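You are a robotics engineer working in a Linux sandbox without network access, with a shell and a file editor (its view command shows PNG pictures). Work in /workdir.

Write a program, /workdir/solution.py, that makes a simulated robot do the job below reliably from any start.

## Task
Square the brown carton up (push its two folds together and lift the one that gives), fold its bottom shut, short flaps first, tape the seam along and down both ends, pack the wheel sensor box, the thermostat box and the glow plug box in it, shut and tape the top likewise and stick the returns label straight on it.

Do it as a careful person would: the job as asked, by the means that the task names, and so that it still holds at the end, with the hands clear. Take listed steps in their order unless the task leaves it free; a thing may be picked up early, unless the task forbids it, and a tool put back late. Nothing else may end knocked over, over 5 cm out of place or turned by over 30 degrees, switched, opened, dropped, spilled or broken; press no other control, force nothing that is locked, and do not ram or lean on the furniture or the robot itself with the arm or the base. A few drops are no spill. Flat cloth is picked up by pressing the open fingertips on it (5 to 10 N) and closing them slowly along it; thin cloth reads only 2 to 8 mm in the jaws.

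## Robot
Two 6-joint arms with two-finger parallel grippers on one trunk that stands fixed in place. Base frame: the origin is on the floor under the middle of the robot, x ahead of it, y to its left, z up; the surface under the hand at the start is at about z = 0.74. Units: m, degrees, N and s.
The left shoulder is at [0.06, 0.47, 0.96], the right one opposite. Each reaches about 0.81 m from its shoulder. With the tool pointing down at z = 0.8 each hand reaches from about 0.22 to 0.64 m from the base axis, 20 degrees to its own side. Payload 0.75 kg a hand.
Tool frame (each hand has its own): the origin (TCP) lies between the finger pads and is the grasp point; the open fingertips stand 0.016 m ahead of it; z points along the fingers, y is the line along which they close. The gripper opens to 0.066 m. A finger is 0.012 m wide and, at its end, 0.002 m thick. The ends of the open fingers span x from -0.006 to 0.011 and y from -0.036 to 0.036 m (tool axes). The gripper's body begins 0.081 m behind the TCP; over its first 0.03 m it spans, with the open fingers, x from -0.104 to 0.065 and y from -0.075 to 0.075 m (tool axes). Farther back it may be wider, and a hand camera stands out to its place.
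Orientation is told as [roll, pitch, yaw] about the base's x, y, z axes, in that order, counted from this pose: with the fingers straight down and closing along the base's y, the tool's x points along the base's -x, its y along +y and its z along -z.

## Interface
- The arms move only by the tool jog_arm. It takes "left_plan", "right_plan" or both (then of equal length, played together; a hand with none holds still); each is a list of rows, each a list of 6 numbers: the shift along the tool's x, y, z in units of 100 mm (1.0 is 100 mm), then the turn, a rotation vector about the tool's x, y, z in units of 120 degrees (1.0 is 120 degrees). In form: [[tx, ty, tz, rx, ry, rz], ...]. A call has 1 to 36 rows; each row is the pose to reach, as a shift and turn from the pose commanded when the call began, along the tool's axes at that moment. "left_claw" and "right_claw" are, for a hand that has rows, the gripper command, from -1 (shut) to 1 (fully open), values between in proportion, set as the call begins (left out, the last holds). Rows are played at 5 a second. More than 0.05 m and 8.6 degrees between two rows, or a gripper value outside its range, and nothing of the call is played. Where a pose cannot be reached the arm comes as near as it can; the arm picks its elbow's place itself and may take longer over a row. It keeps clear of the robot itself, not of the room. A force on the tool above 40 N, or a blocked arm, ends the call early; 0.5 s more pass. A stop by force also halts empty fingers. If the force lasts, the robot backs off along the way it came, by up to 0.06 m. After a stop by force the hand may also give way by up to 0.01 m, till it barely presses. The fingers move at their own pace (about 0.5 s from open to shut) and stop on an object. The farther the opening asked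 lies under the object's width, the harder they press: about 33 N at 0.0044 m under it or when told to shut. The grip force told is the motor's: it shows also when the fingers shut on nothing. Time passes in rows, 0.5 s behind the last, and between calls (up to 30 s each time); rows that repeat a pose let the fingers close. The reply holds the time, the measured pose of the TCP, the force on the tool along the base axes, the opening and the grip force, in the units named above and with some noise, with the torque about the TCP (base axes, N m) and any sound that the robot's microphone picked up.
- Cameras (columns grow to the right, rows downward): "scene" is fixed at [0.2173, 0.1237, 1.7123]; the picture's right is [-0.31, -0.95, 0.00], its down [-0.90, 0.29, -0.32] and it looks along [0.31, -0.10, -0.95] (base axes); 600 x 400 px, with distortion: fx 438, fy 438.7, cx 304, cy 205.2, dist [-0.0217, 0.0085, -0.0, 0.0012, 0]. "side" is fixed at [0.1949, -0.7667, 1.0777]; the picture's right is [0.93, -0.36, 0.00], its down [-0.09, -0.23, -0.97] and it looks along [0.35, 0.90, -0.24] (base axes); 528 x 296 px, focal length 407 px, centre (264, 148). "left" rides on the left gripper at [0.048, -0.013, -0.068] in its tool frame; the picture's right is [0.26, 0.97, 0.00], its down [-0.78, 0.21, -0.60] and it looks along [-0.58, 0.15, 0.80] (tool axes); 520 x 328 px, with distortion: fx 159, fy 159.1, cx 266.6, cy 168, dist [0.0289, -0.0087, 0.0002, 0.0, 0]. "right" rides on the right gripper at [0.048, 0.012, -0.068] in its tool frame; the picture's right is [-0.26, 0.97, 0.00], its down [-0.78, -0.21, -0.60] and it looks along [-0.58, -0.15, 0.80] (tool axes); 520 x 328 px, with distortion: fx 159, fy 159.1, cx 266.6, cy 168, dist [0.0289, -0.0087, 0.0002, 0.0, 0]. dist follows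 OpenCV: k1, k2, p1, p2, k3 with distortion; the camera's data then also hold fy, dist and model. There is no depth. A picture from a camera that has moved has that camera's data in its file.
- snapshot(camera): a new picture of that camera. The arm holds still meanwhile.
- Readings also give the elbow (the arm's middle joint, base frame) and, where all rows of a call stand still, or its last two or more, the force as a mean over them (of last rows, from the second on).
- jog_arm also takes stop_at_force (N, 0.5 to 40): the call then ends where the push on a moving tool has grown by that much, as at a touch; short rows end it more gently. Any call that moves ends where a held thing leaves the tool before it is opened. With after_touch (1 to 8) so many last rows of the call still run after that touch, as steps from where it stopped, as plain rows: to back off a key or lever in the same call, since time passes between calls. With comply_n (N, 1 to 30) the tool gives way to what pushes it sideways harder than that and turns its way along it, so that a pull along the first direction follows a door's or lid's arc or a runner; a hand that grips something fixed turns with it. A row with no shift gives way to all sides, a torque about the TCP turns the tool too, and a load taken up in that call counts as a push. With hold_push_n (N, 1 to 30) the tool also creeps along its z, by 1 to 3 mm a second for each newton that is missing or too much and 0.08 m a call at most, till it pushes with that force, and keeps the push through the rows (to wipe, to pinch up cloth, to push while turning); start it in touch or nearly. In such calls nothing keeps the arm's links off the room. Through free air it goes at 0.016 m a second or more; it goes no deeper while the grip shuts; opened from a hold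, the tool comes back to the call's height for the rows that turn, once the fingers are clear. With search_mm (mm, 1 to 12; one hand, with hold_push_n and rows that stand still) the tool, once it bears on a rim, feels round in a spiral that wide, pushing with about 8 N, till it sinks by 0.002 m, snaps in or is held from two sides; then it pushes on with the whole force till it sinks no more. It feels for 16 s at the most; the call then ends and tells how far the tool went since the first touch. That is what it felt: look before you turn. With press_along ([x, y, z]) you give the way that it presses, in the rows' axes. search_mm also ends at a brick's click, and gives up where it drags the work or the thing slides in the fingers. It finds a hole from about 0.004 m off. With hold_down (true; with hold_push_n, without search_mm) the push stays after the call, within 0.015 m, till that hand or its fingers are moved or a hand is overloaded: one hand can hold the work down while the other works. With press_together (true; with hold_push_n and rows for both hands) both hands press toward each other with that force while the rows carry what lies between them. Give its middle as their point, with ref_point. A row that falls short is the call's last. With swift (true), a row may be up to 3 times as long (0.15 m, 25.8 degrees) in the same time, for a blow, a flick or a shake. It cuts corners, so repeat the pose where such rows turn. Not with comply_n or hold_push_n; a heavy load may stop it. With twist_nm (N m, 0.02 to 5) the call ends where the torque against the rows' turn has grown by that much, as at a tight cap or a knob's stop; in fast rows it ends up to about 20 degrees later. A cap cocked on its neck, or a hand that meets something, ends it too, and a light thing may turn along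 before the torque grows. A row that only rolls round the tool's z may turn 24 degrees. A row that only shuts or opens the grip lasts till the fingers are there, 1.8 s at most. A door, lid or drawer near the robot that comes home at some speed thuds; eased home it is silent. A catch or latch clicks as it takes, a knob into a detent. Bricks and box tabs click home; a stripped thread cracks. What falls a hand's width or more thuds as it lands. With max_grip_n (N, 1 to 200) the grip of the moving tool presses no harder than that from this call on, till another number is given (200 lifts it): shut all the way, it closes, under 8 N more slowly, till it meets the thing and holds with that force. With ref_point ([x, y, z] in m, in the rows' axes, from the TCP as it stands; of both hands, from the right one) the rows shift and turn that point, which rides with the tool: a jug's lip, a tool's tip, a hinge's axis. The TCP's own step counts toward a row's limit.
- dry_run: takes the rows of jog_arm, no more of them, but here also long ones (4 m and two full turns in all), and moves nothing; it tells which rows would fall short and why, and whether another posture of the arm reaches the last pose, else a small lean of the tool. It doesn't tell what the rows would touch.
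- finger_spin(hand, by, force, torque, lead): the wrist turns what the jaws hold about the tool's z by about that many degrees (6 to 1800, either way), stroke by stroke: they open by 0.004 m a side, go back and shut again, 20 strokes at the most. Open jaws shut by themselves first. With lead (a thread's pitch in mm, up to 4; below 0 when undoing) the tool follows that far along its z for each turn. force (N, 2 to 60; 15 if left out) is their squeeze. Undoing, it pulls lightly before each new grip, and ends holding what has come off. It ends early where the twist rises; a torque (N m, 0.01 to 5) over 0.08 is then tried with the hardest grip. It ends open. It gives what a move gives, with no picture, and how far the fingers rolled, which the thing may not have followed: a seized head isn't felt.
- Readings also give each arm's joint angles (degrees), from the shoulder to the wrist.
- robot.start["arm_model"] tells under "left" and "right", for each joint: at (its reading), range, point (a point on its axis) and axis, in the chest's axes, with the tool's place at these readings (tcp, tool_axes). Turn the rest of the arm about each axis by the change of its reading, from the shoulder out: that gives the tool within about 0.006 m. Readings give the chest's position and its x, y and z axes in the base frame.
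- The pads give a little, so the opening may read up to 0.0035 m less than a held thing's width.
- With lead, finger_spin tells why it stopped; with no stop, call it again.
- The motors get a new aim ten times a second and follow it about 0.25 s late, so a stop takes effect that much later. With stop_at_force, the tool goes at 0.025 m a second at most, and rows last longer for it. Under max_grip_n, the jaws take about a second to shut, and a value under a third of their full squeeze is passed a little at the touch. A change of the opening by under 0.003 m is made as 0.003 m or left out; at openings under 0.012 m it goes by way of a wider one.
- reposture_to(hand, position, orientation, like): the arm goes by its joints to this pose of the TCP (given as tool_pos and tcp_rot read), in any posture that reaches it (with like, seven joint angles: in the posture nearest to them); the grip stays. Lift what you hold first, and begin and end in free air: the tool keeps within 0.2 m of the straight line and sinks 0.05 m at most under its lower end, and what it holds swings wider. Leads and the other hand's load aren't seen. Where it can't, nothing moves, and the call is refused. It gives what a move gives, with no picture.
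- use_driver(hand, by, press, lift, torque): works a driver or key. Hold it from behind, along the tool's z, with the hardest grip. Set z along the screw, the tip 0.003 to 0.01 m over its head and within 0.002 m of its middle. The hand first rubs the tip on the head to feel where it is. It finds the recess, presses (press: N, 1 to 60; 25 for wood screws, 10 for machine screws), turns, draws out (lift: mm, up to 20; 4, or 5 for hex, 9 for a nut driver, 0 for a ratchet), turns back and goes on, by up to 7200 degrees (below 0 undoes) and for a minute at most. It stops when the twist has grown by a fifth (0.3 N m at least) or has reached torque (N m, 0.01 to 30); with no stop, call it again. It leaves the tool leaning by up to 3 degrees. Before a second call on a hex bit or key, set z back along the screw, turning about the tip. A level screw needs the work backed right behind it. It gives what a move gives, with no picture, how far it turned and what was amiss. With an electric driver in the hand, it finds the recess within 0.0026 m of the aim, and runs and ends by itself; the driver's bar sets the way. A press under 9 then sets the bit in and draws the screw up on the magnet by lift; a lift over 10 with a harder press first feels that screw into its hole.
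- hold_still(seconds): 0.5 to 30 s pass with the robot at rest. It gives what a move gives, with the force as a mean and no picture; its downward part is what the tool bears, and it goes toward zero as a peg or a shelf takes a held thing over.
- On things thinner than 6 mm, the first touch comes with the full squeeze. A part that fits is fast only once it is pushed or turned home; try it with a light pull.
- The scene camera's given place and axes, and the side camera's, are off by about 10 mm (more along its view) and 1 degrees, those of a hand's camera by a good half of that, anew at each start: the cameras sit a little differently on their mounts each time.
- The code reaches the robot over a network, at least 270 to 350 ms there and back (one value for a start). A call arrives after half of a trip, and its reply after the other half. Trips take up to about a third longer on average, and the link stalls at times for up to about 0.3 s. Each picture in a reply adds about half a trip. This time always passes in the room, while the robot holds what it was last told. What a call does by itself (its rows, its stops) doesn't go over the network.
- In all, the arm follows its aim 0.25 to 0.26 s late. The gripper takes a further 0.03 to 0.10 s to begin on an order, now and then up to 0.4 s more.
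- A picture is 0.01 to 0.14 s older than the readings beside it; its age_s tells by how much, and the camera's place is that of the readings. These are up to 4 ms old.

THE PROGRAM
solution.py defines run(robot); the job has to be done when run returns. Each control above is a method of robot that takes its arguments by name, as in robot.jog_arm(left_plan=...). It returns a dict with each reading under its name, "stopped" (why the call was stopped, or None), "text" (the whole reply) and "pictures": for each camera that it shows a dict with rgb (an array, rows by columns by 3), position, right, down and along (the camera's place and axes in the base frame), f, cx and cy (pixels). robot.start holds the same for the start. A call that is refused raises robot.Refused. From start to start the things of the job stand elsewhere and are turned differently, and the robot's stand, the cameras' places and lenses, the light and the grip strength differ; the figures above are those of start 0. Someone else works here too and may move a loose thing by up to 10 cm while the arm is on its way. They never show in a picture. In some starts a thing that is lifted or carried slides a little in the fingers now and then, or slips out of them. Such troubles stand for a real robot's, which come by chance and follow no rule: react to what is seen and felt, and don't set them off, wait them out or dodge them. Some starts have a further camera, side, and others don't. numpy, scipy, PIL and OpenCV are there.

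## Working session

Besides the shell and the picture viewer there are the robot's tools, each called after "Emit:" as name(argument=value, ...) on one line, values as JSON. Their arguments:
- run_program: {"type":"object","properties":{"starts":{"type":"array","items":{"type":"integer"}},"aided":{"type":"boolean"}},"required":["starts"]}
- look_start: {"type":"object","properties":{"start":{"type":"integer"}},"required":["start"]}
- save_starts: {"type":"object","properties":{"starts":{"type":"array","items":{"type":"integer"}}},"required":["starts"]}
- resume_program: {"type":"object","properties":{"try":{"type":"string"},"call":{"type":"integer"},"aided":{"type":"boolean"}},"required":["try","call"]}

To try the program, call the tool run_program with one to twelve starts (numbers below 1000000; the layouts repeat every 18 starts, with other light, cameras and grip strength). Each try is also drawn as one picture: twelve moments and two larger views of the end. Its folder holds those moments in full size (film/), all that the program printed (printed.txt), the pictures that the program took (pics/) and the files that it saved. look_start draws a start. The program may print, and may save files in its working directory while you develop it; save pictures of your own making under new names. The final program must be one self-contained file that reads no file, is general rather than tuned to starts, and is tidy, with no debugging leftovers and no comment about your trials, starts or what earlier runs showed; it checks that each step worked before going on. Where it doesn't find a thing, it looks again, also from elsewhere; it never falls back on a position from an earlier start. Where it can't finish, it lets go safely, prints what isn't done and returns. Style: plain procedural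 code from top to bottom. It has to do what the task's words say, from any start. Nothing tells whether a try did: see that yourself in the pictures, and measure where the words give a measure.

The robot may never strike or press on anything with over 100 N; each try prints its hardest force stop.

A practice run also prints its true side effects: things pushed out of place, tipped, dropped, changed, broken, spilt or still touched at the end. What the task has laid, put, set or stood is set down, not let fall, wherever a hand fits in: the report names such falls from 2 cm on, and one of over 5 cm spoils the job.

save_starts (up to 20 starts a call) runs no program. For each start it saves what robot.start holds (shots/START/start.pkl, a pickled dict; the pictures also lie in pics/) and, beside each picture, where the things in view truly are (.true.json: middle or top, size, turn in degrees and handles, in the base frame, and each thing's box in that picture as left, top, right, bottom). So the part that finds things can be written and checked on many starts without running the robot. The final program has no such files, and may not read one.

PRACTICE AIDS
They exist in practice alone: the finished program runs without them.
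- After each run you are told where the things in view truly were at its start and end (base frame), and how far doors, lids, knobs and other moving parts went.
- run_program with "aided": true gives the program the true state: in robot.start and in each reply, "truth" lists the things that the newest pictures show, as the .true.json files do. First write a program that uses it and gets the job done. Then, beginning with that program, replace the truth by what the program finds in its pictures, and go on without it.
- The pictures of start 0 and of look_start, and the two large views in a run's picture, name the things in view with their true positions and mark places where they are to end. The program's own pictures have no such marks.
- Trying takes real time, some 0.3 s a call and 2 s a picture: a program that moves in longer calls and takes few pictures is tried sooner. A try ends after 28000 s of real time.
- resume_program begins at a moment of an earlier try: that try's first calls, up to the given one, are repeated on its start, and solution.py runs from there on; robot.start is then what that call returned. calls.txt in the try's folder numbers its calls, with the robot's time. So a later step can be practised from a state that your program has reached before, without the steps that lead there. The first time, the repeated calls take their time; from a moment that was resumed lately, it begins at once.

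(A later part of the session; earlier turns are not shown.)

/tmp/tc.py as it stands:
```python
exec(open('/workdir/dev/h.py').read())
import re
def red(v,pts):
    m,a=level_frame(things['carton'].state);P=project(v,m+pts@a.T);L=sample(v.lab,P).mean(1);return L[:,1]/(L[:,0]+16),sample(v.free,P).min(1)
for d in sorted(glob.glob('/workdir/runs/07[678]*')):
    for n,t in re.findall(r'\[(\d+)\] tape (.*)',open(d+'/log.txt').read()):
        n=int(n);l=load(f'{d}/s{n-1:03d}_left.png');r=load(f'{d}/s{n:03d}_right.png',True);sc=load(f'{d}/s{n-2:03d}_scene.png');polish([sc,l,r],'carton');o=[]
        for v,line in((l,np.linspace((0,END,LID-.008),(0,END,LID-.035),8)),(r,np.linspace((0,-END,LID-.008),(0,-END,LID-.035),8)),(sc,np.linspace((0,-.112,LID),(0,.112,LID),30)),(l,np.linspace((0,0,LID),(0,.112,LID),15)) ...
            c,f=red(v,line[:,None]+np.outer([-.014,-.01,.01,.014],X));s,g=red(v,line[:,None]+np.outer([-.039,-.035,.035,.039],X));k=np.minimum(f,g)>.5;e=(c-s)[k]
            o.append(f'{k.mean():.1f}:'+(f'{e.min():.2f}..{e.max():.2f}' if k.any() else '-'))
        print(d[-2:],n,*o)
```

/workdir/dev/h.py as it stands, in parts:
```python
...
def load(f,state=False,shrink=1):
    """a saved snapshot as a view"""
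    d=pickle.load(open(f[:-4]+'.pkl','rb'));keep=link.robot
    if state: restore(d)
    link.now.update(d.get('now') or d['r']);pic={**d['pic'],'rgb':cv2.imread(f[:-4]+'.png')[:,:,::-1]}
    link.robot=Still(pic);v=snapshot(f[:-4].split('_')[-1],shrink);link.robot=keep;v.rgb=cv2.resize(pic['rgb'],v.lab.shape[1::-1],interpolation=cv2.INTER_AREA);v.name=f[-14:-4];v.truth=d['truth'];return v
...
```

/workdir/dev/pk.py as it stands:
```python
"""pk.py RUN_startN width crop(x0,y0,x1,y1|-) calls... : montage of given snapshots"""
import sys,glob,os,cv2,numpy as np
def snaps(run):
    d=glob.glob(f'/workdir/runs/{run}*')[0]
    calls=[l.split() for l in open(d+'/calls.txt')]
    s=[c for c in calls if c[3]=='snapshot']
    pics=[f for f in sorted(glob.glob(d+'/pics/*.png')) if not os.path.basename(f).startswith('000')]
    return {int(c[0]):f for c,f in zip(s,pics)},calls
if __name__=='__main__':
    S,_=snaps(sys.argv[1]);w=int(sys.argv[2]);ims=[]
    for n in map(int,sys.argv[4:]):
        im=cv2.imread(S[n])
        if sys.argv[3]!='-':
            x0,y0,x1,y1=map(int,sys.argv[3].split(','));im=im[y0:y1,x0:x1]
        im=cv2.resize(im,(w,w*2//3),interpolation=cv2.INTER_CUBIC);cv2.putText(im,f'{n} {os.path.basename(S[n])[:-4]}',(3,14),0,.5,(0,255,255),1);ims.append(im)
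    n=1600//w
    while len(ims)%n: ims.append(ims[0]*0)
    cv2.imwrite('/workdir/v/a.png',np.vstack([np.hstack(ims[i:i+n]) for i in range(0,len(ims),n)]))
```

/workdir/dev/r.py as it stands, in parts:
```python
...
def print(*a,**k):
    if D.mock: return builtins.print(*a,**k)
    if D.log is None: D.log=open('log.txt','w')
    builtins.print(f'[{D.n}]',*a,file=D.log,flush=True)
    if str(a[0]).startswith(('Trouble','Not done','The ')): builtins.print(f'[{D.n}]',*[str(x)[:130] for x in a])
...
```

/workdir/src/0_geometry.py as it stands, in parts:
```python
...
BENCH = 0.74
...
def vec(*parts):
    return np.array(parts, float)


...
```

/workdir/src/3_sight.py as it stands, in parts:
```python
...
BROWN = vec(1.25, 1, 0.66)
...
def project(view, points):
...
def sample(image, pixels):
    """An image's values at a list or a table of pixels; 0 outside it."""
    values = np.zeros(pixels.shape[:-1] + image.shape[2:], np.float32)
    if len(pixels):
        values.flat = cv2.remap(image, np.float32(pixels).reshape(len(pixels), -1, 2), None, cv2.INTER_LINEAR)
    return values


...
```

```bash
cd /workdir && cat dev/h.py && cat dev/tc.py && ls runs/161_start537 && tail -30 runs/161_start537/printed.txt
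```

```text
"""dev harness: executes src/*.py in this namespace, adds truth helpers"""
import glob,pickle,os,sys,copy,traceback,time
for _f in sorted(glob.glob('/workdir/src/*.py')): exec(compile(open(_f).read(),_f,'exec'))
np.set_printoptions(precision=4,suppress=True,linewidth=200)
V=vec
D=SimpleNamespace(n=0,truth={},seen=[],mock=False,robot=None)
def fmt(v,k=1000): return '('+','.join(f'{x*k:.0f}' for x in v)+')'
def dump():
    return dict(tints={c:(np.median(t,0),len(t)) for c,t in tints.items()},n=D.n,truth=D.truth,seen=D.seen,now={k:v for k,v in link.now.items() if k not in('pictures','truth')},arm=arm,scene_fix=scene_fix,
        things={k:{**vars(t),'shape':None} for k,t in things.items()},job=globals().get('job'))
def restore(st):
    D.n=st['n'];link.now.update(st['now']);D.truth=st['truth'];D.seen=st['seen'];arm.update(st['arm']);scene_fix[:]=st['scene_fix'];things.clear()
    for k,t in st['things'].items(): things[k]=SimpleNamespace(**{'home':getattr(st.get('job'),'gun_home',None) if k=='gun' else None,**t,'shape':SHAPES[k]})
    for h in SIDE:
        if isinstance(arm[h].aim,tuple): arm[h].aim=posture_near(h,arm[h].aim,arm[h].q)
    for c in tints:
        m,n=st.get('tints',{}).get(c,(BROWN,1));tints[c]=[m]*min(n,2000)
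    if st.get('job'): vars(job).update(vars(st['job']))
class Still:
    def __init__(s,pic): s.pic=pic
    def snapshot(s,camera): return dict(pictures={camera:s.pic},text='')
def load(f,state=False,shrink=1):
    """a saved snapshot as a view"""
    d=pickle.load(open(f[:-4]+'.pkl','rb'));keep=link.robot
    if state: restore(d)
    link.now.update(d.get('now') or d['r']);pic={**d['pic'],'rgb':cv2.imread(f[:-4]+'.png')[:,:,::-1]}
    link.robot=Still(pic);v=snapshot(f[:-4].split('_')[-1],shrink);link.robot=keep;v.rgb=cv2.resize(pic['rgb'],v.lab.shape[1::-1],interpolation=cv2.INTER_AREA);v.name=f[-14:-4];v.truth=d['truth'];return v
def draw(v,names=None,sc=1,crop=None):
    im=cv2.resize((v.rgb[:,:,::-1]+(1-v.free[...,None])*V(40,0,0)).clip(0,255).astype(np.uint8),None,fx=sc,fy=sc,interpolation=cv2.INTER_CUBIC);P=[]
    for n in names or things:
        m=match(v,n,2)
        for p,b in zip((m.pixels+.5)*sc-.5,m.belief): P.append(p);cv2.circle(im,(int(p[0]*8),int(p[1]*8)),6,(0,255,0) if b>.5 else (255,0,255),-1,cv2.LINE_AA,3)
    if crop:
        c=(np.min(P,0)+np.max(P,0))/2 if P else V(*im.shape[1::-1])/2;im=cv2.getRectSubPix(im,crop,tuple(c.round()+.5))
    cv2.putText(im,v.name,(3,12),0,.4,(0,255,255),1);return im
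def sheet(ims,cols=3,out='/workdir/v/a.png'):
    h=max(i.shape[0] for i in ims);w=max(i.shape[1] for i in ims);M=np.zeros((-(-len(ims)//cols)*h,cols*w,3),np.uint8)
    for k,i in enumerate(ims): M[k//cols*h:k//cols*h+i.shape[0],k%cols*w:k%cols*w+i.shape[1]]=i
    cv2.imwrite(out,M)
def why(hand,poses,all=False):
    q=None;L=[]
    for i,p in enumerate(poses):
        ps=postures(hand,p)
        if not ps: L.append((-1,i,'out of reach',fmt(p[0]),round(norm(p[0]-p[1]@LINKS[5]-shoulder(hand)),3)));continue
        q=ps[0] if q is None else posture_near(hand,p,q)
        N=gapnames();g=gaps(hand,q[None])[0]+[n.startswith(('carton','bench','other')) for n in N]
        L.append((min(g.min(),min((q-LOW).min()-4,(HIGH-q).min()-4,q[2]-22,abs(q[4])-5)/100),i,fmt(p[0]),fmt(q,1),N[g.argmin()],round(g.min(),3)))
    for l in L if all else [min(L)]: print('  ',*l[1:])
def gapnames(): return [n+str(i) for n in [*FIXTURES,*[n for n in things if not things[n].holder]] for i,b in enumerate(blocks(n))]+['trunk','base','other']
def true_state(truth,like):
    """carton state from a truth list (nan where unseen)"""
    T={t['name']:t for t in truth};s=np.full(15,np.nan)
    W=[n for n in T if n.endswith(' wall')];F=[n for n in T if 'flap' in n and('front' in n or 'back' in n)]
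    for i,(e,f) in enumerate(product(('bottom','top'),('left','right','back','front'))): s[7+i]=T.get(f'brown carton {f} {e} flap',{}).get('now',np.nan)
    if W: s[6]=a=T[W[0]]['now'] if 'back' not in W[0] else 180-T[W[0]]['now']
    if W and F:
        u=-unit(V(*T[W[0]]['axis']));n=F[0];d=unit(V(*T[n]['axis']))*(1 if ('front' in n)==('bottom' in n) else -1)
        e=unit(np.cross(u,d));d=np.cross(e,u);C=[V(*T[n]['centre'])+k*(e*(.0018+.085*sin(a))-d*.085*cos(a)) for n,k in(('brown carton',1),('brown carton back wall',-1)) if n in T]
        C+=[V(*T[n]['centre'])-k*(d*(.12+.0018*sin(a))+e*.0018*cos(a)) for n,k in(('brown carton left wall',1),('brown carton right wall',-1)) if n in T]
        s[:3]=np.mean(C,0);s[5]=heading(d)-90;s[3]=np.degrees(np.arcsin(d[2]));l=u@spin(Z,s[5]);s[4]=np.degrees(np.arctan2(l[0],l[2]))
        s[4:6]=like[4:6]+wrap(s[4:6]-like[4:6])
    return s
def fs(s): return (fmt(s[:3])+' '+' '.join(f'{x+.01:.0f}' for x in s[3:7])+' '+' '.join('/'.join(f'{x+.01:.0f}' for x in s[k]) for k in FLAPS.values())).replace('nan','?').replace('-0','0')
"""tc.py RUN starts... : the tape-check pictures of self-contained runs -> v/a.png"""
import sys,cv2,numpy as np,os
sys.path.insert(0,'/workdir/dev')
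from pk import snaps
rows=[]
for s in sys.argv[2:]:
    S,calls=snaps(f'{sys.argv[1]}_start{s}')
    cam=lambda n:os.path.basename(S[n]).split('_')[1][:2] if n in S else None
    found=[]
    for n in sorted(S):
        # scene+right (gun laid back), then 3-6 moves, then scene, left, right
        if cam(n)=='sc' and cam(n+1)=='ri' and n+2 not in S and all(n-k not in S for k in range(1,10)):
            m=min(k for k in S if k>n+1)
            if cam(m)=='sc' and cam(m+1)=='le' and cam(m+2)=='ri': found.append(m)
    print(s,found)
    for m in found:
        for k in (1,2):
            im=cv2.imread(S[m+k])[50:290,110:410]
            im=np.clip((im/255.)**.75*255,0,255).astype(np.uint8)
            im=cv2.resize(im,(200,160),interpolation=cv2.INTER_AREA);cv2.putText(im,f'{s} {m+k}',(3,14),0,.5,(0,255,255),1);rows.append(im)
while len(rows)%8: rows.append(rows[0]*0)
cv2.imwrite('/workdir/v/a.png',np.vstack([np.hstack(rows[i:i+8]) for i in range(0,len(rows),8)]))
calls.txt
film
film.png
pics
printed.txt
solution.py
Trouble while squaring the carton: the carton did not stay square.
Trouble while sticking the label on: the label is not seen where it should be.
Trouble while sticking the label on: the label is not seen where it should be.
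Trouble while sticking the label on: the label is not seen where it should be.
Trouble while sticking the label on: the label is not seen where it should be.
Trouble while sticking the label on: the label is not seen where it should be.
Trouble while sticking the label on: the label is not seen where it should be.
Trouble while sticking the label on: the label is not seen where it should be.
Not done: sticking the label on, taking the hands clear
```

```bash
cd /workdir && cat src/1_things.py src/4_find.py src/8_job.py
```

```text
# ---------------------------------------------------------------- the things
# A thing is a list of blocks in its own axes. Its state holds its place, its roll, pitch and yaw,
# and the angles of its creases. The state of a held thing counts from the tool.

LONG, WIDE, TALL, FLAP, BOARD = 0.24, 0.17, 0.101, 0.086, 0.0037
END, FLANK = (LONG + BOARD) / 2, (WIDE + BOARD) / 2
LONG_HINGE, SHORT_HINGE = TALL / 2, TALL / 2 - 0.004
WALL, LID = END + BOARD / 2, LONG_HINGE + BOARD / 2
ROLLER, ROLL, HUB = 0.012, 0.0543, vec(0.1025, 0.06, 0)
BOXES = {"wheel sensor box": ("teal", vec(0.095, 0.052, 0.036)),
         "thermostat box": ("orange", vec(0.075, 0.055, 0.04)),
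         "glow plug box": ("purple", vec(0.11, 0.046, 0.028))}
# Where a state holds what. Each end of the carton lists its two short flaps, then its two long ones.
PITCH, YAW, SHEAR = 4, 5, 6
FLAPS = {-1: [7, 8, 9, 10], 1: [11, 12, 13, 14]}

Block = namedtuple("Block", "middle half colour axes sides", defaults=(None, np.eye(3), 4))


def carton_blocks(state):
    """Eight flaps and four walls. The seam runs along y and the top faces z."""
    slant = vec(-sin(state[SHEAR]), -cos(state[SHEAR]), 0)
    sides = [(-s * slant, WIDE, s * Y * LONG / 2, SHORT_HINGE) for s in (1, -1)]
    sides += [(s * Y, LONG, s * slant * WIDE / 2, LONG_HINGE) for s in (-1, 1)]
    walls, flaps = [], []
    for along, width, inside, hinge in sides:
        axes = np.c_[along, -Z, np.cross(Z, along)]
        walls.append(Block(inside + axes[:, 2] * BOARD / 2, vec(width / 2, hinge, BOARD / 2), "brown", axes))
    for end in FLAPS:
        for wall, angle in zip(walls, state[FLAPS[end]]):
            axes = wall.axes @ spin(X, end * angle)
            middle = wall.middle + end * (Z * wall.half[1] - axes[:, 1] * FLAP / 2)
            flaps.append(Block(middle, vec(wall.half[0] - 0.0025, FLAP / 2, BOARD / 2), "brown", axes))
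    return flaps + walls


def gun_blocks(_):
    """Hub, roll, handle and roller. The roller is at the origin and the handle runs along x."""
    return [Block(HUB, vec(0.036, 0.036, 0.025), "red", sides=24),
            Block(HUB, vec(ROLL, ROLL, 0.0238), "orange", sides=24),
            Block(vec(0.2265, 0.033, 0), vec(0.065, 0.0096, 0.0155), "red"),
            Block(vec(0.003, 0.006, 0), vec(0.017, 0.02, 0.029))]


def label_blocks(_):
    return [Block(vec(0, 0, 0), vec(0.057, 0.038, 0.0002), "white")]


def feeder_blocks(_):
    return [Block(vec(0, 0, 0), vec(0.058, 0.059, 0.036), "slate")]


def leaflet_blocks(_):
    """The leaning board, from the middle of its lower edge."""
    axes = spin(Y, -60)
    return [Block(axes[:, 0] * 0.1515 + Z * 0.004, vec(0.1515, 0.2105, 0.001), "white", axes)]


def box_blocks(name, state):
    """A box; of one that lies in the carton, only its top, as its sides are in the dark there."""
    colour, size = BOXES[name]
    if state[2] - size[2] / 2 > BENCH + BOARD and not state[3:YAW].any():
        return [Block(Z * size / 2, size / 2 * (1, 1, 0.01), colour)]
    return [Block(vec(0, 0, 0), size / 2, colour)]


SHAPES = {"carton": carton_blocks, "gun": gun_blocks, "label": label_blocks, "feeder": feeder_blocks,
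          "leaflet": leaflet_blocks, **{name: partial(box_blocks, name) for name in BOXES}}


def thing(shape, *state):
    return SimpleNamespace(shape=shape, state=vec(*state), holder=None, home=None)


def pose_of(state):
    return state[:3].copy(), Rotation.from_euler("xyz", state[3:6], degrees=True).as_matrix()


def set_pose(state, pose):
    state[:6] = *pose[0], *Rotation.from_matrix(pose[1]).as_euler("xyz", degrees=True)


def resting_height(name, state):
    """How high a thing's origin is when, turned as in a state, it has its lowest corner on the bench."""
    up = pose_of(state)[1][2]
    return BENCH - min(block.middle @ up - abs(up @ block.axes) @ block.half for block in SHAPES[name](state))


def on_bench(name, state):
    state = vec(*state)
    state[2] = resting_height(name, state)
    return state


things = {}
job = SimpleNamespace(placed=[], failures=0)
# ---------------------------------------------------------------- finding the things

SURE = 0.55
# Where and how each thing is first looked for: a state, and how far in x, y and yaw it may be from that.
AREAS = {"carton": (on_bench("carton", [0.48, 0, 0, 0, 90, 0, 2] + [0] * 8), (0.2, 0.25, 45)),
         "gun": (on_bench("gun", [0.5, -0.45, 0, 180, 0, 90]), (0.3, 0.3, 70)),
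         "label": (vec(0.45, -0.35, BENCH + 0.075, 0, 0, 0), (0.27, 0.27, 60)),
         "leaflet": (vec(0.75, 0, BENCH, 0, 0, 0), (0.22, 0.3, 35)),
         **{name: (on_bench(name, [0.5, 0.2, 0, 0, 0, 0]), (0.33, 0.5, 90)) for name in BOXES}}
# Viewpoints (x, y, z, azimuth, dip, roll) of the left hand; those of the right are their mirror images.
VIEWPOINTS = [(0.4, 0.4, 1.0, 0, 80, 0), (0.51, 0.31, 0.92, -120, 60, 0), (0.51, 0.16, 0.91, -120, 60, 0),
              (0.34, 0.04, 0.91, 0, 60, 0), (0.37, 0.03, 0.92, 0, 60, 90), (0.32, 0.06, 0.89, 0, 40, 180),
              (0.33, 0.14, 0.89, 30, 40, 180), (0.47, 0.34, 0.9, -90, 40, 180), (0.51, 0.27, 0.93, -120, 60, 180)]


def scan_flaps(views, flaps):
    """Give some flaps the angles at which their outlines suit the views best."""
    state, angles, scores = things["carton"].state, np.arange(-26, 112, 4), []
    expected = state[flaps]
    for angle in angles:
        state[flaps] = angle
        merit = sum(np.bincount(m.part, m.belief - 0.45, 12) for m in [match(view, "carton", 3) for view in views])
        scores.append(merit[np.subtract(flaps, SHEAR + 1)] - abs(angle - expected) / 15)
    state[flaps] = angles[np.argmax(scores, axis=0)]


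def polish(views, name):
    """Settle a thing's state on the edges near it, and tell how well it then agrees with the views.

    A box that is tilted rests on something: its height and tilt are open too, so it has to agree the better.
    """
    state = things[name].state
    if name in BOXES and (state[3:YAW] % 90).any():
        fit(views, [name], [(state, [0.015, 0.015, 0.01, 10, 10, 8])], (16, 12, 8, 5, 3, 2))
        return agreement(views, name) - 0.1
    creases = 2 * (state[SHEAR:] < [180] + [80] * 8) * (state[SHEAR] > 10) if name == "carton" else []
    fit(views, [name], [(state, [0.01, 0.01, 0, 0, 0, 5, *creases])], (8, 5, 3, 2))
    return agreement(views, name)


def locate(views, name, guesses, reach, sure=SURE):
    """Give a thing the best state within reach of some guesses, if that is sure."""
    state, found = things[name].state, [(sure, things[name].state.copy())]
    for guess in guesses:
        state[:] = guess
        for start in [guess] + search(views[0], name, reach):
            state[:] = start
            found.append((polish(views, name), state.copy()))
    score, state[:] = max(found, key=lambda pair: pair[0])
    return score > sure


def usual_reach(name):
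    return 0.11, 0.11, 90 if name in BOXES else 30


def look(name, hands=(), guesses=None):
    """Find a thing anew, near where it is expected, and give the views that it was found in."""
    views = [snapshot(camera) for camera in ("scene", *hands)]
    guesses = guesses or [things[name].state.copy()]
    for view in sorted(views, key=lambda view: view.camera == "scene" and in_view(view, name) < 0.5):
        if locate([view] + [other for other in views if other is not view], name, guesses, usual_reach(name)):
            keep_track(views)
            return views
    raise Trouble(f"the {name} is not seen where it should be")


def keep_track(views):
    """Follow the things that wait on the bench, as they may have been moved."""
    for name in ("gun", "label", *BOXES):
        if not things[name].holder and name not in job.placed:
            showing = [view for view in views if in_view(view, name) > 0.7][:1]
            if showing and agreement(showing, name) < SURE:
                locate(showing, name, [things[name].state.copy()], usual_reach(name), 0.65)
            if name == "label":
                place_feeder()


def in_view(view, name):
    """The share of a thing's outline that is in a picture and not behind an arm."""
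    free = sample(view.free, outline(view, name).pixels)
    return free.sum() / max(len(free), 1)


def view_from(hand, viewpoint):
    """A list of the hand's view from a viewpoint; empty where there is no room."""
    x, y, z, azimuth, dip, roll = viewpoint
    way = [(vec(x, y * SIDE[hand], z), pointing(azimuth * SIDE[hand], dip, roll * SIDE[hand]))]
    if room(hand, way, 0.066, ()) < 0.01:
        return []
    begin_way(hand, way, 0.066, ())
    return [snapshot(hand)]


def hunt(name, guesses, reach):
    """Look for a thing with the arms out of the way, and then with the hands' cameras."""
    for hand in SIDE:
        rest(hand)
    found = locate([snapshot("scene")], name, guesses, reach)
    for hand in sorted(SIDE, key=lambda hand: -SIDE[hand] * guesses[0][1]):
        for viewpoint in (0.36, 0.4, 1.05, 0, 75, 0), (0.3, 0.28, 1.12, -50, 60, 0):
            if not found:
                views = view_from(hand, viewpoint)
                found = views and locate(views, name, guesses, reach)
        rest(hand)
    if not found:
        raise Trouble(f"the {name} is not found")


def seek(name, guesses=None):
    """Find a thing anew while both hands are free."""
    guesses = guesses or [things[name].state.copy()]
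    try:
        look(name, guesses=guesses)
    except Trouble:
        middle, reach = AREAS[name]
        if name in BOXES:
            hunt(name, [np.r_[middle[:2], guess[2:]] for guess in guesses], reach)
        else:
            hunt(name, guesses, (0.18, 0.18, 50))


def approach(name, plan, jaws, touching=()):
    """Bring hands to the ways that a plan gives for a thing, and follow the thing if it moved meanwhile."""
    for _ in range(4):
        before, was = plan(), place(name)
        for hand, way in before.items():
            begin_way(hand, way, jaws, (name, *touching))
        look(name, before)
        ways = plan()
        if all(alike(ways[hand][0], way[0]) for hand, way in before.items()):
            return ways
        if alike(was, place(name), 0.25):
            return before
    raise Trouble(f"the {name} does not stay in its place")


def survey():
    """Find all things, and find the errors of the cameras and joints from many views of them."""
    things.clear()
    for hand in SIDE:
        rest(hand)
    views = [snapshot("scene")]
    for name, (guess, reach) in AREAS.items():
        things[name] = thing(SHAPES[name], *guess)
        if not locate(views, name, [guess], reach):
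            hunt(name, [guess], reach)
    for hand in SIDE:
        views += [view for viewpoint in VIEWPOINTS for view in view_from(hand, viewpoint)]
        rest(hand)
    errors = [(arm[hand].fix, [0.4, 0.4, 0.4, 3, 3, 3, 6, 6, 6, 0.5, 0.5, 0.5]) for hand in SIDE]
    places = [(found.state, [0.03, 0.03, 0, 0, 0, 3]) for found in things.values()]
    fit(views, list(things), errors + places + [(scene_fix, [12, 12, 20, 1, 1, 1])], (30, 30, 20, 20, 12, 8, 4, 3, 2, 2))
    if min(agreement(views, name) for name in things) < SURE:
        raise Trouble("the cameras do not agree on where the things are")
    place_feeder()


def place_feeder():
    position, axes = place("label")
    things["feeder"] = thing(feeder_blocks, *position + axes @ vec(0.026, 0, -0.038), 0, 0, heading(axes[:, 0]))


def look_in_hand(name, cameras=()):
    """See how a held thing sits between the fingers, in which it may have slid."""
    state, before, found = things[name].state, things[name].state.copy(), []
    views = [snapshot(things[name].holder, 2), *map(snapshot, cameras)]
    for slide, tilt in product((0, -0.015, 0.015), (0, -10, 10)):
        set_pose(state, compose((X * slide, spin(Y, tilt)), pose_of(before)))
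        fit(views, [name], [(state, [0.01, 0.002 if name in BOXES else 0.0005, 0.015, 0.5, 5, 0.5])], (16, 12, 8, 4, 3))
        found.append((np.mean([agreement([view], name) for view in views]), state.copy()))
    score, state[:] = max(found, key=lambda pair: pair[0] - 5 * norm(pair[1][:3] - before[:3]))
    if score < 0.25:
        state[:] = before
        raise Trouble(f"the {name} is not seen in the hand")
# ---------------------------------------------------------------- the job

def turned_states(*pitches):
    state = things["carton"].state
    return [on_bench("carton", [*state[:PITCH], pitch, *state[YAW:]]) for pitch in pitches]


def stand_bottom_up():
    seek("carton", turned_states(90, 180))
    stand_up(180)


def turn_over():
    seek("carton", turned_states(180, 270, 360))
    if things["carton"].state[PITCH] == 180:
        lay_down()
    stand_up(360)


def clear_away():
    for hand in SIDE:
        rest(hand)


TRIES = 7
STEPS = [("finding the things", survey),
         ("squaring the carton", square_up),
         ("standing it bottom up", stand_bottom_up),
         ("folding the bottom's short flaps", fold_short_flaps),
         ("shutting and taping the bottom", seal),
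         ("turning the carton over", turn_over),
         *[(f"packing the {name}", partial(pack, name)) for name in BOXES],
         ("centring the boxes", centre_boxes),
         ("folding the top's short flaps", fold_short_flaps),
         ("shutting and taping the top", seal),
         ("sticking the label on", stick_label),
         ("taking the hands clear", clear_away)]


def back_off():
    """After trouble, note what the hands have lost, take the empty ones away and put the gun back."""
    call("hold_still", seconds=2)
    for name, held in things.items():
        if held.holder and name != "label" and opening(held.holder) < 0.01:
            unhold(name)
            held.state[2:YAW] = AREAS[name][0][2:YAW]
    for hand in SIDE:
        if not len(arm[hand].held):
            withdraw(hand)
    if "gun" in things and things["gun"].holder:
        put_gun_back()


def put_back(name):
    """Set a held box or the label down where it was taken."""
    hand = things[name].holder
    pose = compose(things[name].home, inverse(pose_of(things[name].state)))
    ways = [[shifted(pose, vec(-nearer, 0, height)) for height in (0.06, 0)] for nearer in (0, 0.02, 0.04)]
    way = roomiest(hand, ways, None, ["feeder"])
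    begin_way(hand, way, None, ["feeder"])
    move({hand: way}, step=0.008)
    unhold(name)
    set_jaws([hand], opening(hand) + 0.016)
    move({hand: way[0]}, free=True)


def attempt(title, action):
    """Do something, and tell whether it worked."""
    try:
        action()
    except (Trouble, link.robot.Refused) as trouble:
        print(f"Trouble while {title}: {trouble}.")
        return False
    return True


def work_through(steps):
    for index, (title, step) in enumerate(steps):
        for job.failures in range(TRIES):
            if attempt(title, step):
                break
            if not attempt("backing off", back_off):
                attempt("backing off", back_off)
        else:
            for name in [name for name in things if things[name].holder]:
                attempt(f"putting the {name} back", put_gun_back if name == "gun" else partial(put_back, name))
            attempt("taking the hands clear", clear_away)
            print("Not done:", ", ".join(title for title, _ in steps[index:]))
            return
    print("The carton is packed, taped and labelled.")


def run(robot):
    link.robot = robot
    link.now.update(robot.start)
    for hand in SIDE:
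        settle(hand)
    work_through(STEPS)
```

```bash
cd /workdir && cat src/7_pack.py; cat dev/pk.py; python3 dev/tc.py 161 531 535 536 537 538 539 540 541 542 543 544 545
```

```text
# ---------------------------------------------------------------- packing

FLOOR = BENCH + 2 * BOARD
# The boxes lie side by side along the seam: at the near wall, at the far wall, and the last between them.
SLOTS = dict(zip(BOXES, (-1, 1, 0)))
# Where on the bench (x, y) the left hand takes a box most easily.
HANDY = vec(0.47, 0.36)


def box_opening(name):
    return min(BOXES[name][1][1] + 0.016, 0.066)


def picking_way(name):
    """The best way to come down on a box, and the room that it has."""
    height = BOXES[name][1][2] / 2 + (-0.004 if SLOTS[name] else 0.003)
    ways = [[compose(place(name), (Z * (height + above), pointing(turn, 70))) for above in (0.055, 0)] for turn in (0, 180)]
    return max([(way, room("left", way, box_opening(name), [name])) for way in ways], key=lambda pair: pair[1])


def clearances(name, shift):
    """The gaps between a box and the things around it, from the start of a shift to its end."""
    own = blocks(name)[0]
    spots = own.middle + (np.array(list(product(np.linspace(-1, 1, 7), (-1, 0, 1), (-1, 1)))) * own.half) @ own.axes.T
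    return np.min([distance(spots + np.linspace(0 * X, shift, 9)[:, None], block) for block in blocks_around(name)], axis=(0, 2))


def freeing_stroke(name):
    """The shortest clear drag to where the hand has reach and room to take a box; else one that shoves its neighbours along."""
    def frees(shift):
        clear = clearances(name, shift)
        state[:] = flat + np.r_[shift, 0, 0, 0]
        good = clear.min() > min(clear[0] - 0.001, 0.005) and state[0] > min(now[0], 0.37) and picking_way(name)[1] > 0.008
        state[:] = now
        return good

    state, now, flat = things[name].state, things[name].state.copy(), box_states(name)[0]
    shifts = [spin(Z, now[YAW] + turn) @ X * far for far, turn in product((0.03, 0.06, 0.09, 0.13, 0.18), range(0, 360, 30))]
    shift = next(filter(frees, shifts), unit(vec(*HANDY - now[:2], 0)) * 0.06)
    return now[:3] + Z * BOXES[name][1][2] / 2 - unit(shift) * 0.006, shift, 0


def box_states(name):
    """How a box may rest: flat; after trouble, as it may have slipped from the hand, also on a side, an end or another box."""
    def resting(*tilt):
        return on_bench(name, [*state[:2], 0, *tilt, state[YAW]])

    state = things[name].state
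    if not job.failures:
        return [resting(0, 0)]
    tilts = (0, 0), (90, 0), (0, 90), (35, 0), (-35, 0), (0, 30), (0, -30)
    stacked = [resting(1, 0) + np.r_[Z * height, 0, 0, 0] for height in (0.028, 0.04)]
    return [resting(*tilt) for tilt in tilts] + stacked + [state.copy()]


def look_closely(name):
    """See how a box rests, from high enough to clear two boxes."""
    spot = vec(*things[name].state[:2], BENCH)
    axes = pointing(heading(spot - shoulder("left")), 80)
    ways = [[(spot + Z * height + axes[:, 0] * back, axes)] for height, back in product((0.15, 0.23), (0.02, 0.08))]
    begin_way("left", roomiest("left", ways, 0.066, ()), 0.066, ())
    look(name, ["left"], box_states(name))


def lies_flat(name):
    """Whether a box has a broad face up, more or less."""
    return place(name)[1][2, 2] > 0.4


def tip_flat(name):
    """Pinch a box that stands on a side or an end, slide it to where there is room, and lean it over till it lies down."""
    def plan():
        (middle, axes), found = place(name), []
        for far, out, turn in product((0, 0.05, -0.05, 0.1, -0.1), (axes[:, 2], -axes[:, 2]), (90, -90)):
            along, edge = np.cross(Z, out), vec(*middle[:2], BENCH) + out * thickness / 2
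            pinch = Z * (2 * (middle[2] - BENCH) - 0.006) - out * thickness / 2, pointing(heading(out) + turn, 75)
            arc = [compose((edge + along * far, spin(along, angle)), pinch) for angle in range(0, 51, 10)]
            way = [shifted(pinch, edge + Z * 0.05), shifted(pinch, edge), *arc, shifted(arc[-1], (out + Z) * 0.03)]
            clear = clearances(name, along * far + out * 0.05)[-1]
            found.append((min(2.5 * clear, room("left", way, thickness + 0.016, [name])), way))
        return {"left": max(found, key=lambda pair: pair[0])[1]}

    thickness = BOXES[name][1][2]
    begin_way("left", plan()["left"][:1], thickness + 0.016, [name])
    look(name, ["left"], box_states(name))
    if lies_flat(name):
        return
    way = approach(name, plan, thickness + 0.016)["left"]
    move({"left": way[:2]}, step=0.005)
    grip(["left"], 10, thickness - 0.006, thickness + 0.004)
    try:
        move({"left": way[2:-1]}, step=0.008)
    finally:
        things[name].state[:2] = meant("left")[0][:2]
        move({"left": meant("left", way[-1][0] - way[-2][0])}, step=0.005, jaws=thickness + 0.016, free=True)


def take_box(name):
    """Take a box off the bench, after tipping it flat or dragging it free if need be."""
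    if job.failures:
        look_closely(name)
    for _ in range(7):
        way, space = picking_way(name)
        if not lies_flat(name):
            tip_flat(name)
        elif space < 0.001:
            drag(name, "left", 0.015, partial(freeing_stroke, name))
        else:
            begin_way("left", way, box_opening(name), [name])
        look(name, ["left"], box_states(name))
        way, space = picking_way(name)
        if lies_flat(name) and space > -0.001 and alike(way[0], meant("left")):
            move({"left": way}, step=0.005, jaws=box_opening(name), stop_at_force=22 + 3 * job.failures)
            grip(["left"], 14, BOXES[name][1][1] - 0.006, BOXES[name][1][1] + 0.004)
            hold("left", name, 1)
            things[name].state[1] = 0
            move({"left": shifted(way[0], Z * 0.02)}, free=True)
            return
    raise Trouble(f"the {name} cannot be taken")


def entering_way(hand, pose):
    """The way into the open carton, down to a pose."""
    home = unit((shoulder(hand) - pose[0]) * [1, 1, 0])
    return [shifted(pose, Z * (BENCH + height - pose[0][2]) + home * back) for height, back in ((0.25, 0.05), (0.16, 0.01))] + [pose]


def in_carton(name):
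    """The corners of a box, in the carton's level axes."""
    position, axes = compose(inverse(level_frame(things["carton"].state)), place(name))
    return position + (list(product((-0.5, 0.5), repeat=3)) * BOXES[name][1]) @ axes.T


def middle_gap():
    """From where to where, across the carton, the first two boxes leave room for the third."""
    near, far, _ = BOXES
    return vec(in_carton(near)[:, 0].max(), in_carton(far)[:, 0].min())


def look_inside(names):
    """Look straight down into the carton and find some boxes on its floor."""
    rest("right")
    ways = [[at_carton(vec(0, 0.05, 0.17), pointing(-90, 70, roll))] for roll in (160, -160, 145, -145)]
    begin_way("left", roomiest("left", ways, 0.066, ()), 0.066, ())
    views = look("carton", ["left"])[1:]
    middle, axes = level_frame(things["carton"].state)
    for name in names:
        x, y, _ = middle + axes[:, 0] * SLOTS[name] * 0.05
        guess = vec(x, y, FLOOR + BOXES[name][1][2] / 2, 0, 0, heading(axes[:, 1]))
        if not locate(views, name, [guess], (0.05, 0.05, 30), 0.33):
            raise Trouble(f"the {name} is not seen in the carton")


def work_inside(hand, spots, dips, roll, lean):
    """Take the shut fingertips through some spots in the carton, leaning so that the hand stays in its middle."""
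    def way_at(dip):
        poses = [at_carton(vec(x, y, z), spin(Y, np.clip(-550 * x, -lean, lean)) @ pointing(-90, dip + 200 * y, roll), 0.006)
                 for x, y, z in spots]
        return entering_way(hand, poses[0]) + poses[1:-1] + entering_way(hand, poses[-1])[::-1]

    rest("right" if hand == "left" else "left")
    way = roomiest(hand, map(way_at, dips), 0, ("carton", *BOXES))
    begin_way(hand, way, 0, ("carton", *BOXES))
    move({hand: way[:3]}, step=0.015, free=True)
    move({hand: way[2:-2]}, step=0.006, turn=4)
    move({hand: way[-2:]}, free=True)
    look_inside(job.placed)


def spread_boxes(width):
    """Push the two packed boxes to the long walls, each near both its ends."""
    look_inside(job.placed)
    for beyond in (0.001, 0.004, 0.008):
        if np.diff(middle_gap()) > width + 0.009:
            return
        spots = [(middle_gap().mean(), 0)]
        for name, along in zip(np.repeat(job.placed, 2), (-0.024, 0.016, 0.012, -0.02)):
            x, y = SLOTS[name] * (WIDE / 2 - BOXES[name][1][1] + beyond), in_carton(name)[:, 1].mean() + along
            spots += [(x / 3, y), (x, y), (x / 3, y)]
        work_inside("left", [(x, y, -0.028) for x, y in spots + [(0, 0)]], (68, 64, 60), roll=0, lean=20)
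    if np.diff(middle_gap()) < width + 0.004:
        raise Trouble("there is no room for the last box")


def centre_boxes():
    """Draw the boxes by their ends to the middle of the seam, clear of where the short flaps swing."""
    def overhang(name):
        corners = in_carton(name)
        swept = np.sqrt(FLAP**2 - (SHORT_HINGE - corners[:, 2].max())**2)
        return abs(corners[:, 1]).max() + swept - END - 0.002 * job.failures

    seek("carton")
    to_work()
    look_inside(BOXES)
    for beyond, name in product((0.001, 0.002, 0.004), BOXES):
        if overhang(name) > -0.003:
            x, y, z = in_carton(name).mean(axis=0).clip(-0.039, 0.039)
            end = np.sign(y) * (BOXES[name][1][0] / 2 + 0.016 - beyond)
            start = end + y + np.sign(y) * 0.007
            down = [(0, np.sign(y) * 0.045, 0.012), (x, start, 0.012), (x, start, z + 0.004)]
            work_inside("right", [*down, (x, end, z + 0.004), *down[::-1]], vec(92, 95, 98) + 4 * np.sign(y),
                        roll=180 * (y < 0), lean=14)
    if max(map(overhang, BOXES)) > 0:
        raise Trouble("a box lies in the way of the short flaps")


def put_in(name):
    """Set the held box down in its slot. Near a wall it is tilted, and the hand dodges round the flap's edge."""
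    state, size, side = things[name].state, BOXES[name][1], SLOTS[name]

    def plan():
        middle, axes = level_frame(things["carton"].state)
        spot = middle * [1, 1, 0] + axes @ vec(across + sin(17 * side) * (size[2] / 2 - 0.004), 0.006 if side < 0 else 0.001, 0)
        spot[2] = FLOOR + lift + (size[2] * cos(17 * side) + size[1] * abs(sin(17 * side))) / 2
        poses = [compose((spot, axes @ spin(Y, -17 * side) @ spin(Z, turn)), inverse(pose_of(state))) for turn in (90, -90)]
        *above, pose = entering_way("left", min(poses, key=lambda pose: pose[1][:, 2] @ axes[:, 1]))
        dodge = [shifted(pose, axes @ vec(-side * x, 0, z)) for x, z in ((0, 0.09), (0.014, 0.068), (0.014, 0.042))]
        return {"left": [*above, *dodge, pose]}

    across, lift, play = (0.028 * side, 0.002, 0.01) if side else (middle_gap().mean(), 0.01, 0.006)
    approach("carton", plan, None, BOXES)
    look_in_hand(name)
    way = plan()["left"]
    move({"left": way[:-1]}, step=0.009, free=not side)
    move({"left": way[-1]}, step=0.009)
    if actual("left")[0][2] > way[-1][0][2] + 0.013:
        move({"left": way[1::-1]}, step=0.012, free=True)
        raise Trouble(f"the {name} does not get down to the carton's floor")
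    unhold(name)
    set_jaws(["left"], size[1] + play)
    move({"left": way[1::-1]}, step=0.012, free=True)


def pack(name):
    if things[name].holder:
        put_back(name)
    seek("carton")
    to_work()
    rest("right")
    seek(name, box_states(name))
    if (abs(in_carton(name).mean(axis=0)[:2]) > (FLANK, END)).any():
        if not SLOTS[name]:
            spread_boxes(BOXES[name][1][1])
        take_box(name)
        put_in(name)
    look_inside([*job.placed, name])
    job.placed.append(name)


# ---------------------------------------------------------------- the label

def take_label():
    """Pinch the label where it sticks out of the feeder, and draw it off."""
    def plan():
        ways = []
        for azimuth in (90, 100, 70, 50):
            out = max(-0.03 * cos(azimuth), 0.016 * cos(azimuth)) + 0.002 * job.failures
            pose = vec(-0.049 - out, -0.032, 0), pointing(azimuth, 12, 90)
            shifts = [vec(-0.004, -0.04, 0.004), vec(0, -0.012, 0), 0 * X, vec(-0.004, 0, 0.004), vec(0, 0, 0.04), vec(0.04, 0, 0.11)]
            ways.append([compose(place("label"), shifted(pose, shift)) for shift in shifts])
        return {"right": roomiest("right", ways, 0.03, ("label", "feeder"))}

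    way = approach("label", plan, 0.03, ["feeder"])["right"]
    move({"right": way[:2]}, step=0.008, free=True)
    move({"right": way[2]}, step=0.005)
    grip(["right"], 200, -1, 0.004)
    hold("right", "label", 0)
    move({"right": way[3:]}, step=0.008, free=True)


def lay_label():
    """Lay the label on the nearer top flap, along the seam, and pin it there while the right fingers slide off it."""
    def lay(height, aside=0.0):
        pose = vec(-0.042 - aside, -min(height, 0.04)**2 / 0.22, LID + height), spin(Z, -89.3)
        return compose(compose(level_frame(things["carton"].state), pose), pinch)

    def plan():
        spots = [(0.07, 0.03, 0.06), (-0.04, -0.035, 0.03), (-0.04, -0.035, -0.012), (-0.04, -0.035, 0.012),
                 (-0.04, 0, 0.015), (-0.04, 0, -0.012), (-0.04, 0, 0.03)]
        ways = [[at_carton(Z * LID + spot, pointing(azimuth, 52), 0.006) for spot in spots] for azimuth in range(-135, -100, 10)]
        return {"right": [lay(0.1), lay(0.011)], "left": roomiest("left", ways, 0)}

    pinch = inverse(pose_of(things["label"].state))
    set_jaws(["left"], 0)
    pinning = approach("carton", plan, None)["left"]
    move({"right": lay(0.06)}, free=True)
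    move({"right": [lay(height) for height in (0.04, 0.03, 0.02, 0.011)]}, step=0.004)
    unhold("label")
    job.placed.append("label")
    move({"left": pinning[:-1]}, step=0.008)
    move({"right": lay(0.015)}, jaws=0.013, pause=3)
    move({"right": [lay(0.015, 0.04), lay(0.05, 0.08)]}, step=0.004, free=True)
    move({"left": pinning[-1]}, step=0.008, free=True)
    rest("right")


def label_on_lid():
    middle, axes = level_frame(things["carton"].state)
    return vec(*middle + axes @ vec(-0.042, 0, LID), 0, 0, heading(-axes[:, 1]))


def stick_label():
    """Bring the label to the carton and press it on all over."""
    def plan():
        spots = [(-0.05, 0.05), *product(np.linspace(-0.05, 0.05, 7), (0.012, -0.01, 0.012)), (0.05, 0.07)]
        ways = [[at_carton(vec(-0.042, y, LID + z), pointing(-90, dip), 0.006) for y, z in spots] for dip in (55, 50, 45)]
        return {"left": roomiest("left", ways, 0.03, ("carton", "label"))}

    label = things["label"]
    if not label.holder:
        clear_away()
        seek("carton")
        to_work(1.6)
        seek("label", label.home and [vec(*label.home[0], 0, 0, heading(label.home[1][:, 0])), label_on_lid()])
        if label.state[2] < label_on_lid()[2] - 0.01:
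            take_label()
    if label.holder:
        lay_label()
    label.state[:] = label_on_lid()
    move(approach("carton", plan, 0.03, ["label"]), step=0.008, free=True)
    set_jaws(["left"], 0.066)
    look("carton", ["left"])
    look("label", ["left"], [label_on_lid()])
    if abs(wrap(label.state[YAW] - label_on_lid()[YAW], 180)) > 5:
        print("The label is stuck on, but askew.")
"""pk.py RUN_startN width crop(x0,y0,x1,y1|-) calls... : montage of given snapshots"""
import sys,glob,os,cv2,numpy as np
def snaps(run):
    d=glob.glob(f'/workdir/runs/{run}*')[0]
    calls=[l.split() for l in open(d+'/calls.txt')]
    s=[c for c in calls if c[3]=='snapshot']
    pics=[f for f in sorted(glob.glob(d+'/pics/*.png')) if not os.path.basename(f).startswith('000')]
    return {int(c[0]):f for c,f in zip(s,pics)},calls
if __name__=='__main__':
    S,_=snaps(sys.argv[1]);w=int(sys.argv[2]);ims=[]
    for n in map(int,sys.argv[4:]):
        im=cv2.imread(S[n])
        if sys.argv[3]!='-':
            x0,y0,x1,y1=map(int,sys.argv[3].split(','));im=im[y0:y1,x0:x1]
        im=cv2.resize(im,(w,w*2//3),interpolation=cv2.INTER_CUBIC);cv2.putText(im,f'{n} {os.path.basename(S[n])[:-4]}',(3,14),0,.5,(0,255,255),1);ims.append(im)
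    n=1600//w
    while len(ims)%n: ims.append(ims[0]*0)
    cv2.imwrite('/workdir/v/a.png',np.vstack([np.hstack(ims[i:i+n]) for i in range(0,len(ims),n)]))
531 [198, 438, 521]
535 [222, 479]
536 [200, 475]
537 [242, 498]
538 [199, 461]
539 [200, 428]
540 [199, 427]
541 [201, 440]
542 [223, 491]
543 [201, 431]
544 [200, 430]
545 [198, 466]
```

View /workdir/v/a.png

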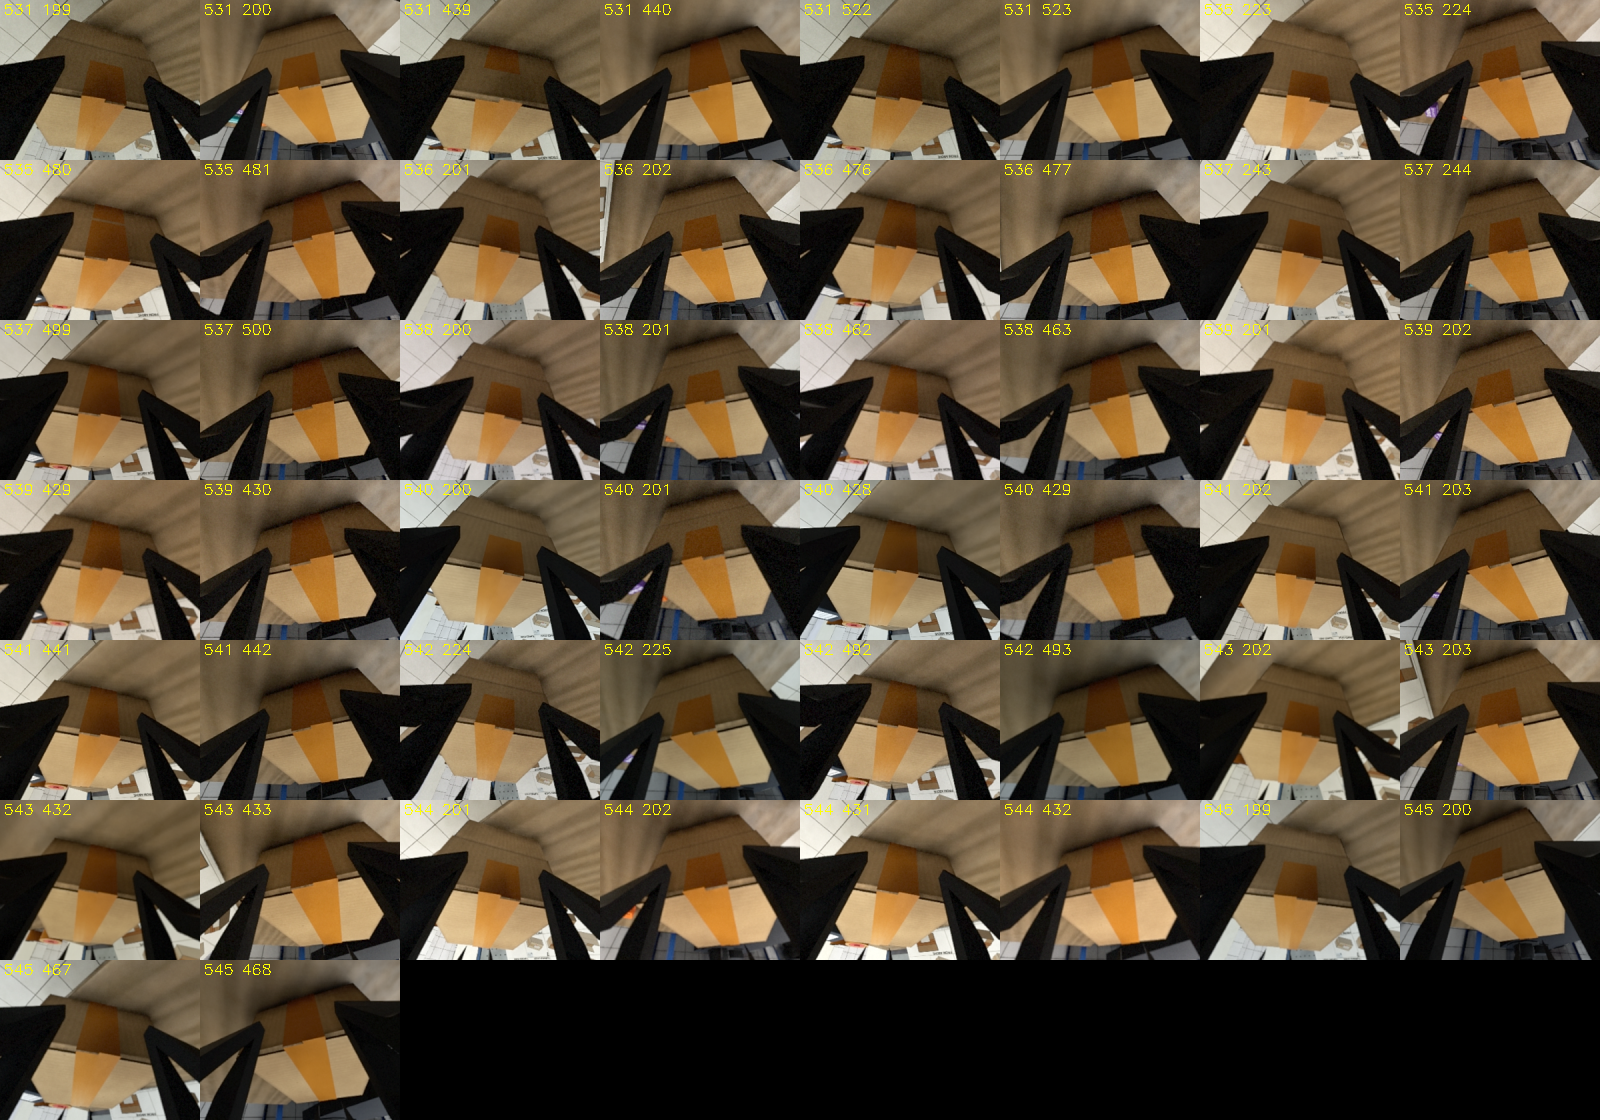

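```bash
cd /workdir && cat runs/161_start537/pics/535_scene.json; echo; ls runs/161_start537/pics | head -20; ls shots | wc -l; ls shots/1000 shots/1000/pics; ls dev; cat > /tmp/l1.py <<'E'
import sys,json
sys.path.insert(0,'/workdir/dev')
exec(open('/workdir/dev/h.py').read())
from pk import snaps
S,calls=snaps('161_start537')
sc=[n for n in sorted(S) if 'scene' in S[n]]
T=[BROWN]
for n in sc:
    j=json.load(open(S[n][:-4]+'.json'))
    rgb=cv2.GaussianBlur(np.float32(cv2.imread(S[n])[:,:,::-1])/255,(0,0),0.6)
    v=SimpleNamespace(camera='scene',mount=(vec(*j['position']),np.c_[j['right'],j['down'],j['along']]),focal=vec(j['f'],j.get('fy',j['f'])),centre=vec(j['cx'],j['cy']),lens=j.get('dist',[0]*4)[:4])
    spots = np.array(list(product(np.linspace(0.33, 0.62, 10), np.linspace(-0.5, 0.5, 33), [BENCH])))
    c=sample(rgb,project(v,spots));t=[x/x[1] for x in c if x[1]>.15];T+=t
    g=BROWN/np.median(T,0)
    if n in sc[:3] or n in(504,505,511): print(n,np.median(t,0),g,'sat of white',1-g.min()/g.max())
E
python3 /tmp/l1.py
```

```text
{"position": [0.9243, -0.0929, 2.0325], "right": [0.1759, 0.9844, 0.0], "down": [0.9107, -0.1627, -0.3796], "along": [-0.3737, 0.0668, -0.9252], "f": 534.8, "cx": 304.0, "cy": 205.2, "fy": 535.7, "dist": [-0.0217, 0.0085, -0.0, 0.0012, 0], "model": "radial", "age_s": 0.122}
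000_left.json
000_left.png
000_right.json
000_right.png
000_scene.json
000_scene.png
000_side.json
000_side.png
004_scene.json
004_scene.png
007_left.json
007_left.png
010_left.json
010_left.png
012_left.json
012_left.png
017_left.json
017_left.png
023_left.json
023_left.png
78
shots/1000:
pics
start.pkl

shots/1000/pics:
000_left.json
000_left.png
000_left.true.json
000_right.json
000_right.png
000_right.true.json
000_scene.json
000_scene.png
000_scene.true.json
000_side.json
000_side.png
000_side.true.json
__pycache__
boxes.py
build.sh
camfit.py
cl.py
e1.py
e_block.py
e_end.py
e_flaps.py
e_flip.py
e_fork.py
e_gundown.py
e_hold.py
e_label.py
e_label2.py
e_pack.py
e_pin.py
e_roll.py
e_short.py
e_square.py
e_squeeze.py
e_squeeze2.py
e_tape.py
e_top.py
e_turn.py
e_wall.py
e_yaw.py
ed.py
end.py
et.py
et2.py
h.py
ins.py
joff.py
layouts.pkl
lg.sh
lg2.py
lg3.py
lg4.py
lg5.py
lib.py
lih.pkl
lih.py
lih0.pkl
load.py
mk.sh
mock.py
mont.py
perch.py
pin.py
pk.py
pl.sh
pm.py
putin.py
r.py
red.py
rx.py
sh.py
solution_119.py
solution_127.py
solution_131.py
solution_140.py
solution_155.py
solution_161.py
stub.sh
sv.py
t_carton.py
t_design.py
t_dims.py
t_dry.py
t_find.py
t_kin.py
t_layouts.py
t_leaf.py
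t_sag.py
tails.py
tc.py
tl.py
tq.py
wall2.py
wall3.py
wall4.py
win.py
3 [1.143  1.     0.7267] [1.0934 1.     0.9086] sat of white 0.16902235099663776
52 [1.1438 1.     0.7298] [1.0931 1.     0.9062] sat of white 0.1709835594322474
57 [1.1367 1.     0.7341] [1.094  1.     0.9035] sat of white 0.17410211212700133
504 [1.117  1.     0.7623] [1.1121 1.     0.8678] sat of white 0.21969314939060158
505 [1.1194 1.     0.763 ] [1.1122 1.     0.8677] sat of white 0.21980454055850096
511 [1.1212 1.     0.7606] [1.1123 1.     0.8677] sat of white 0.21982679984635456
```

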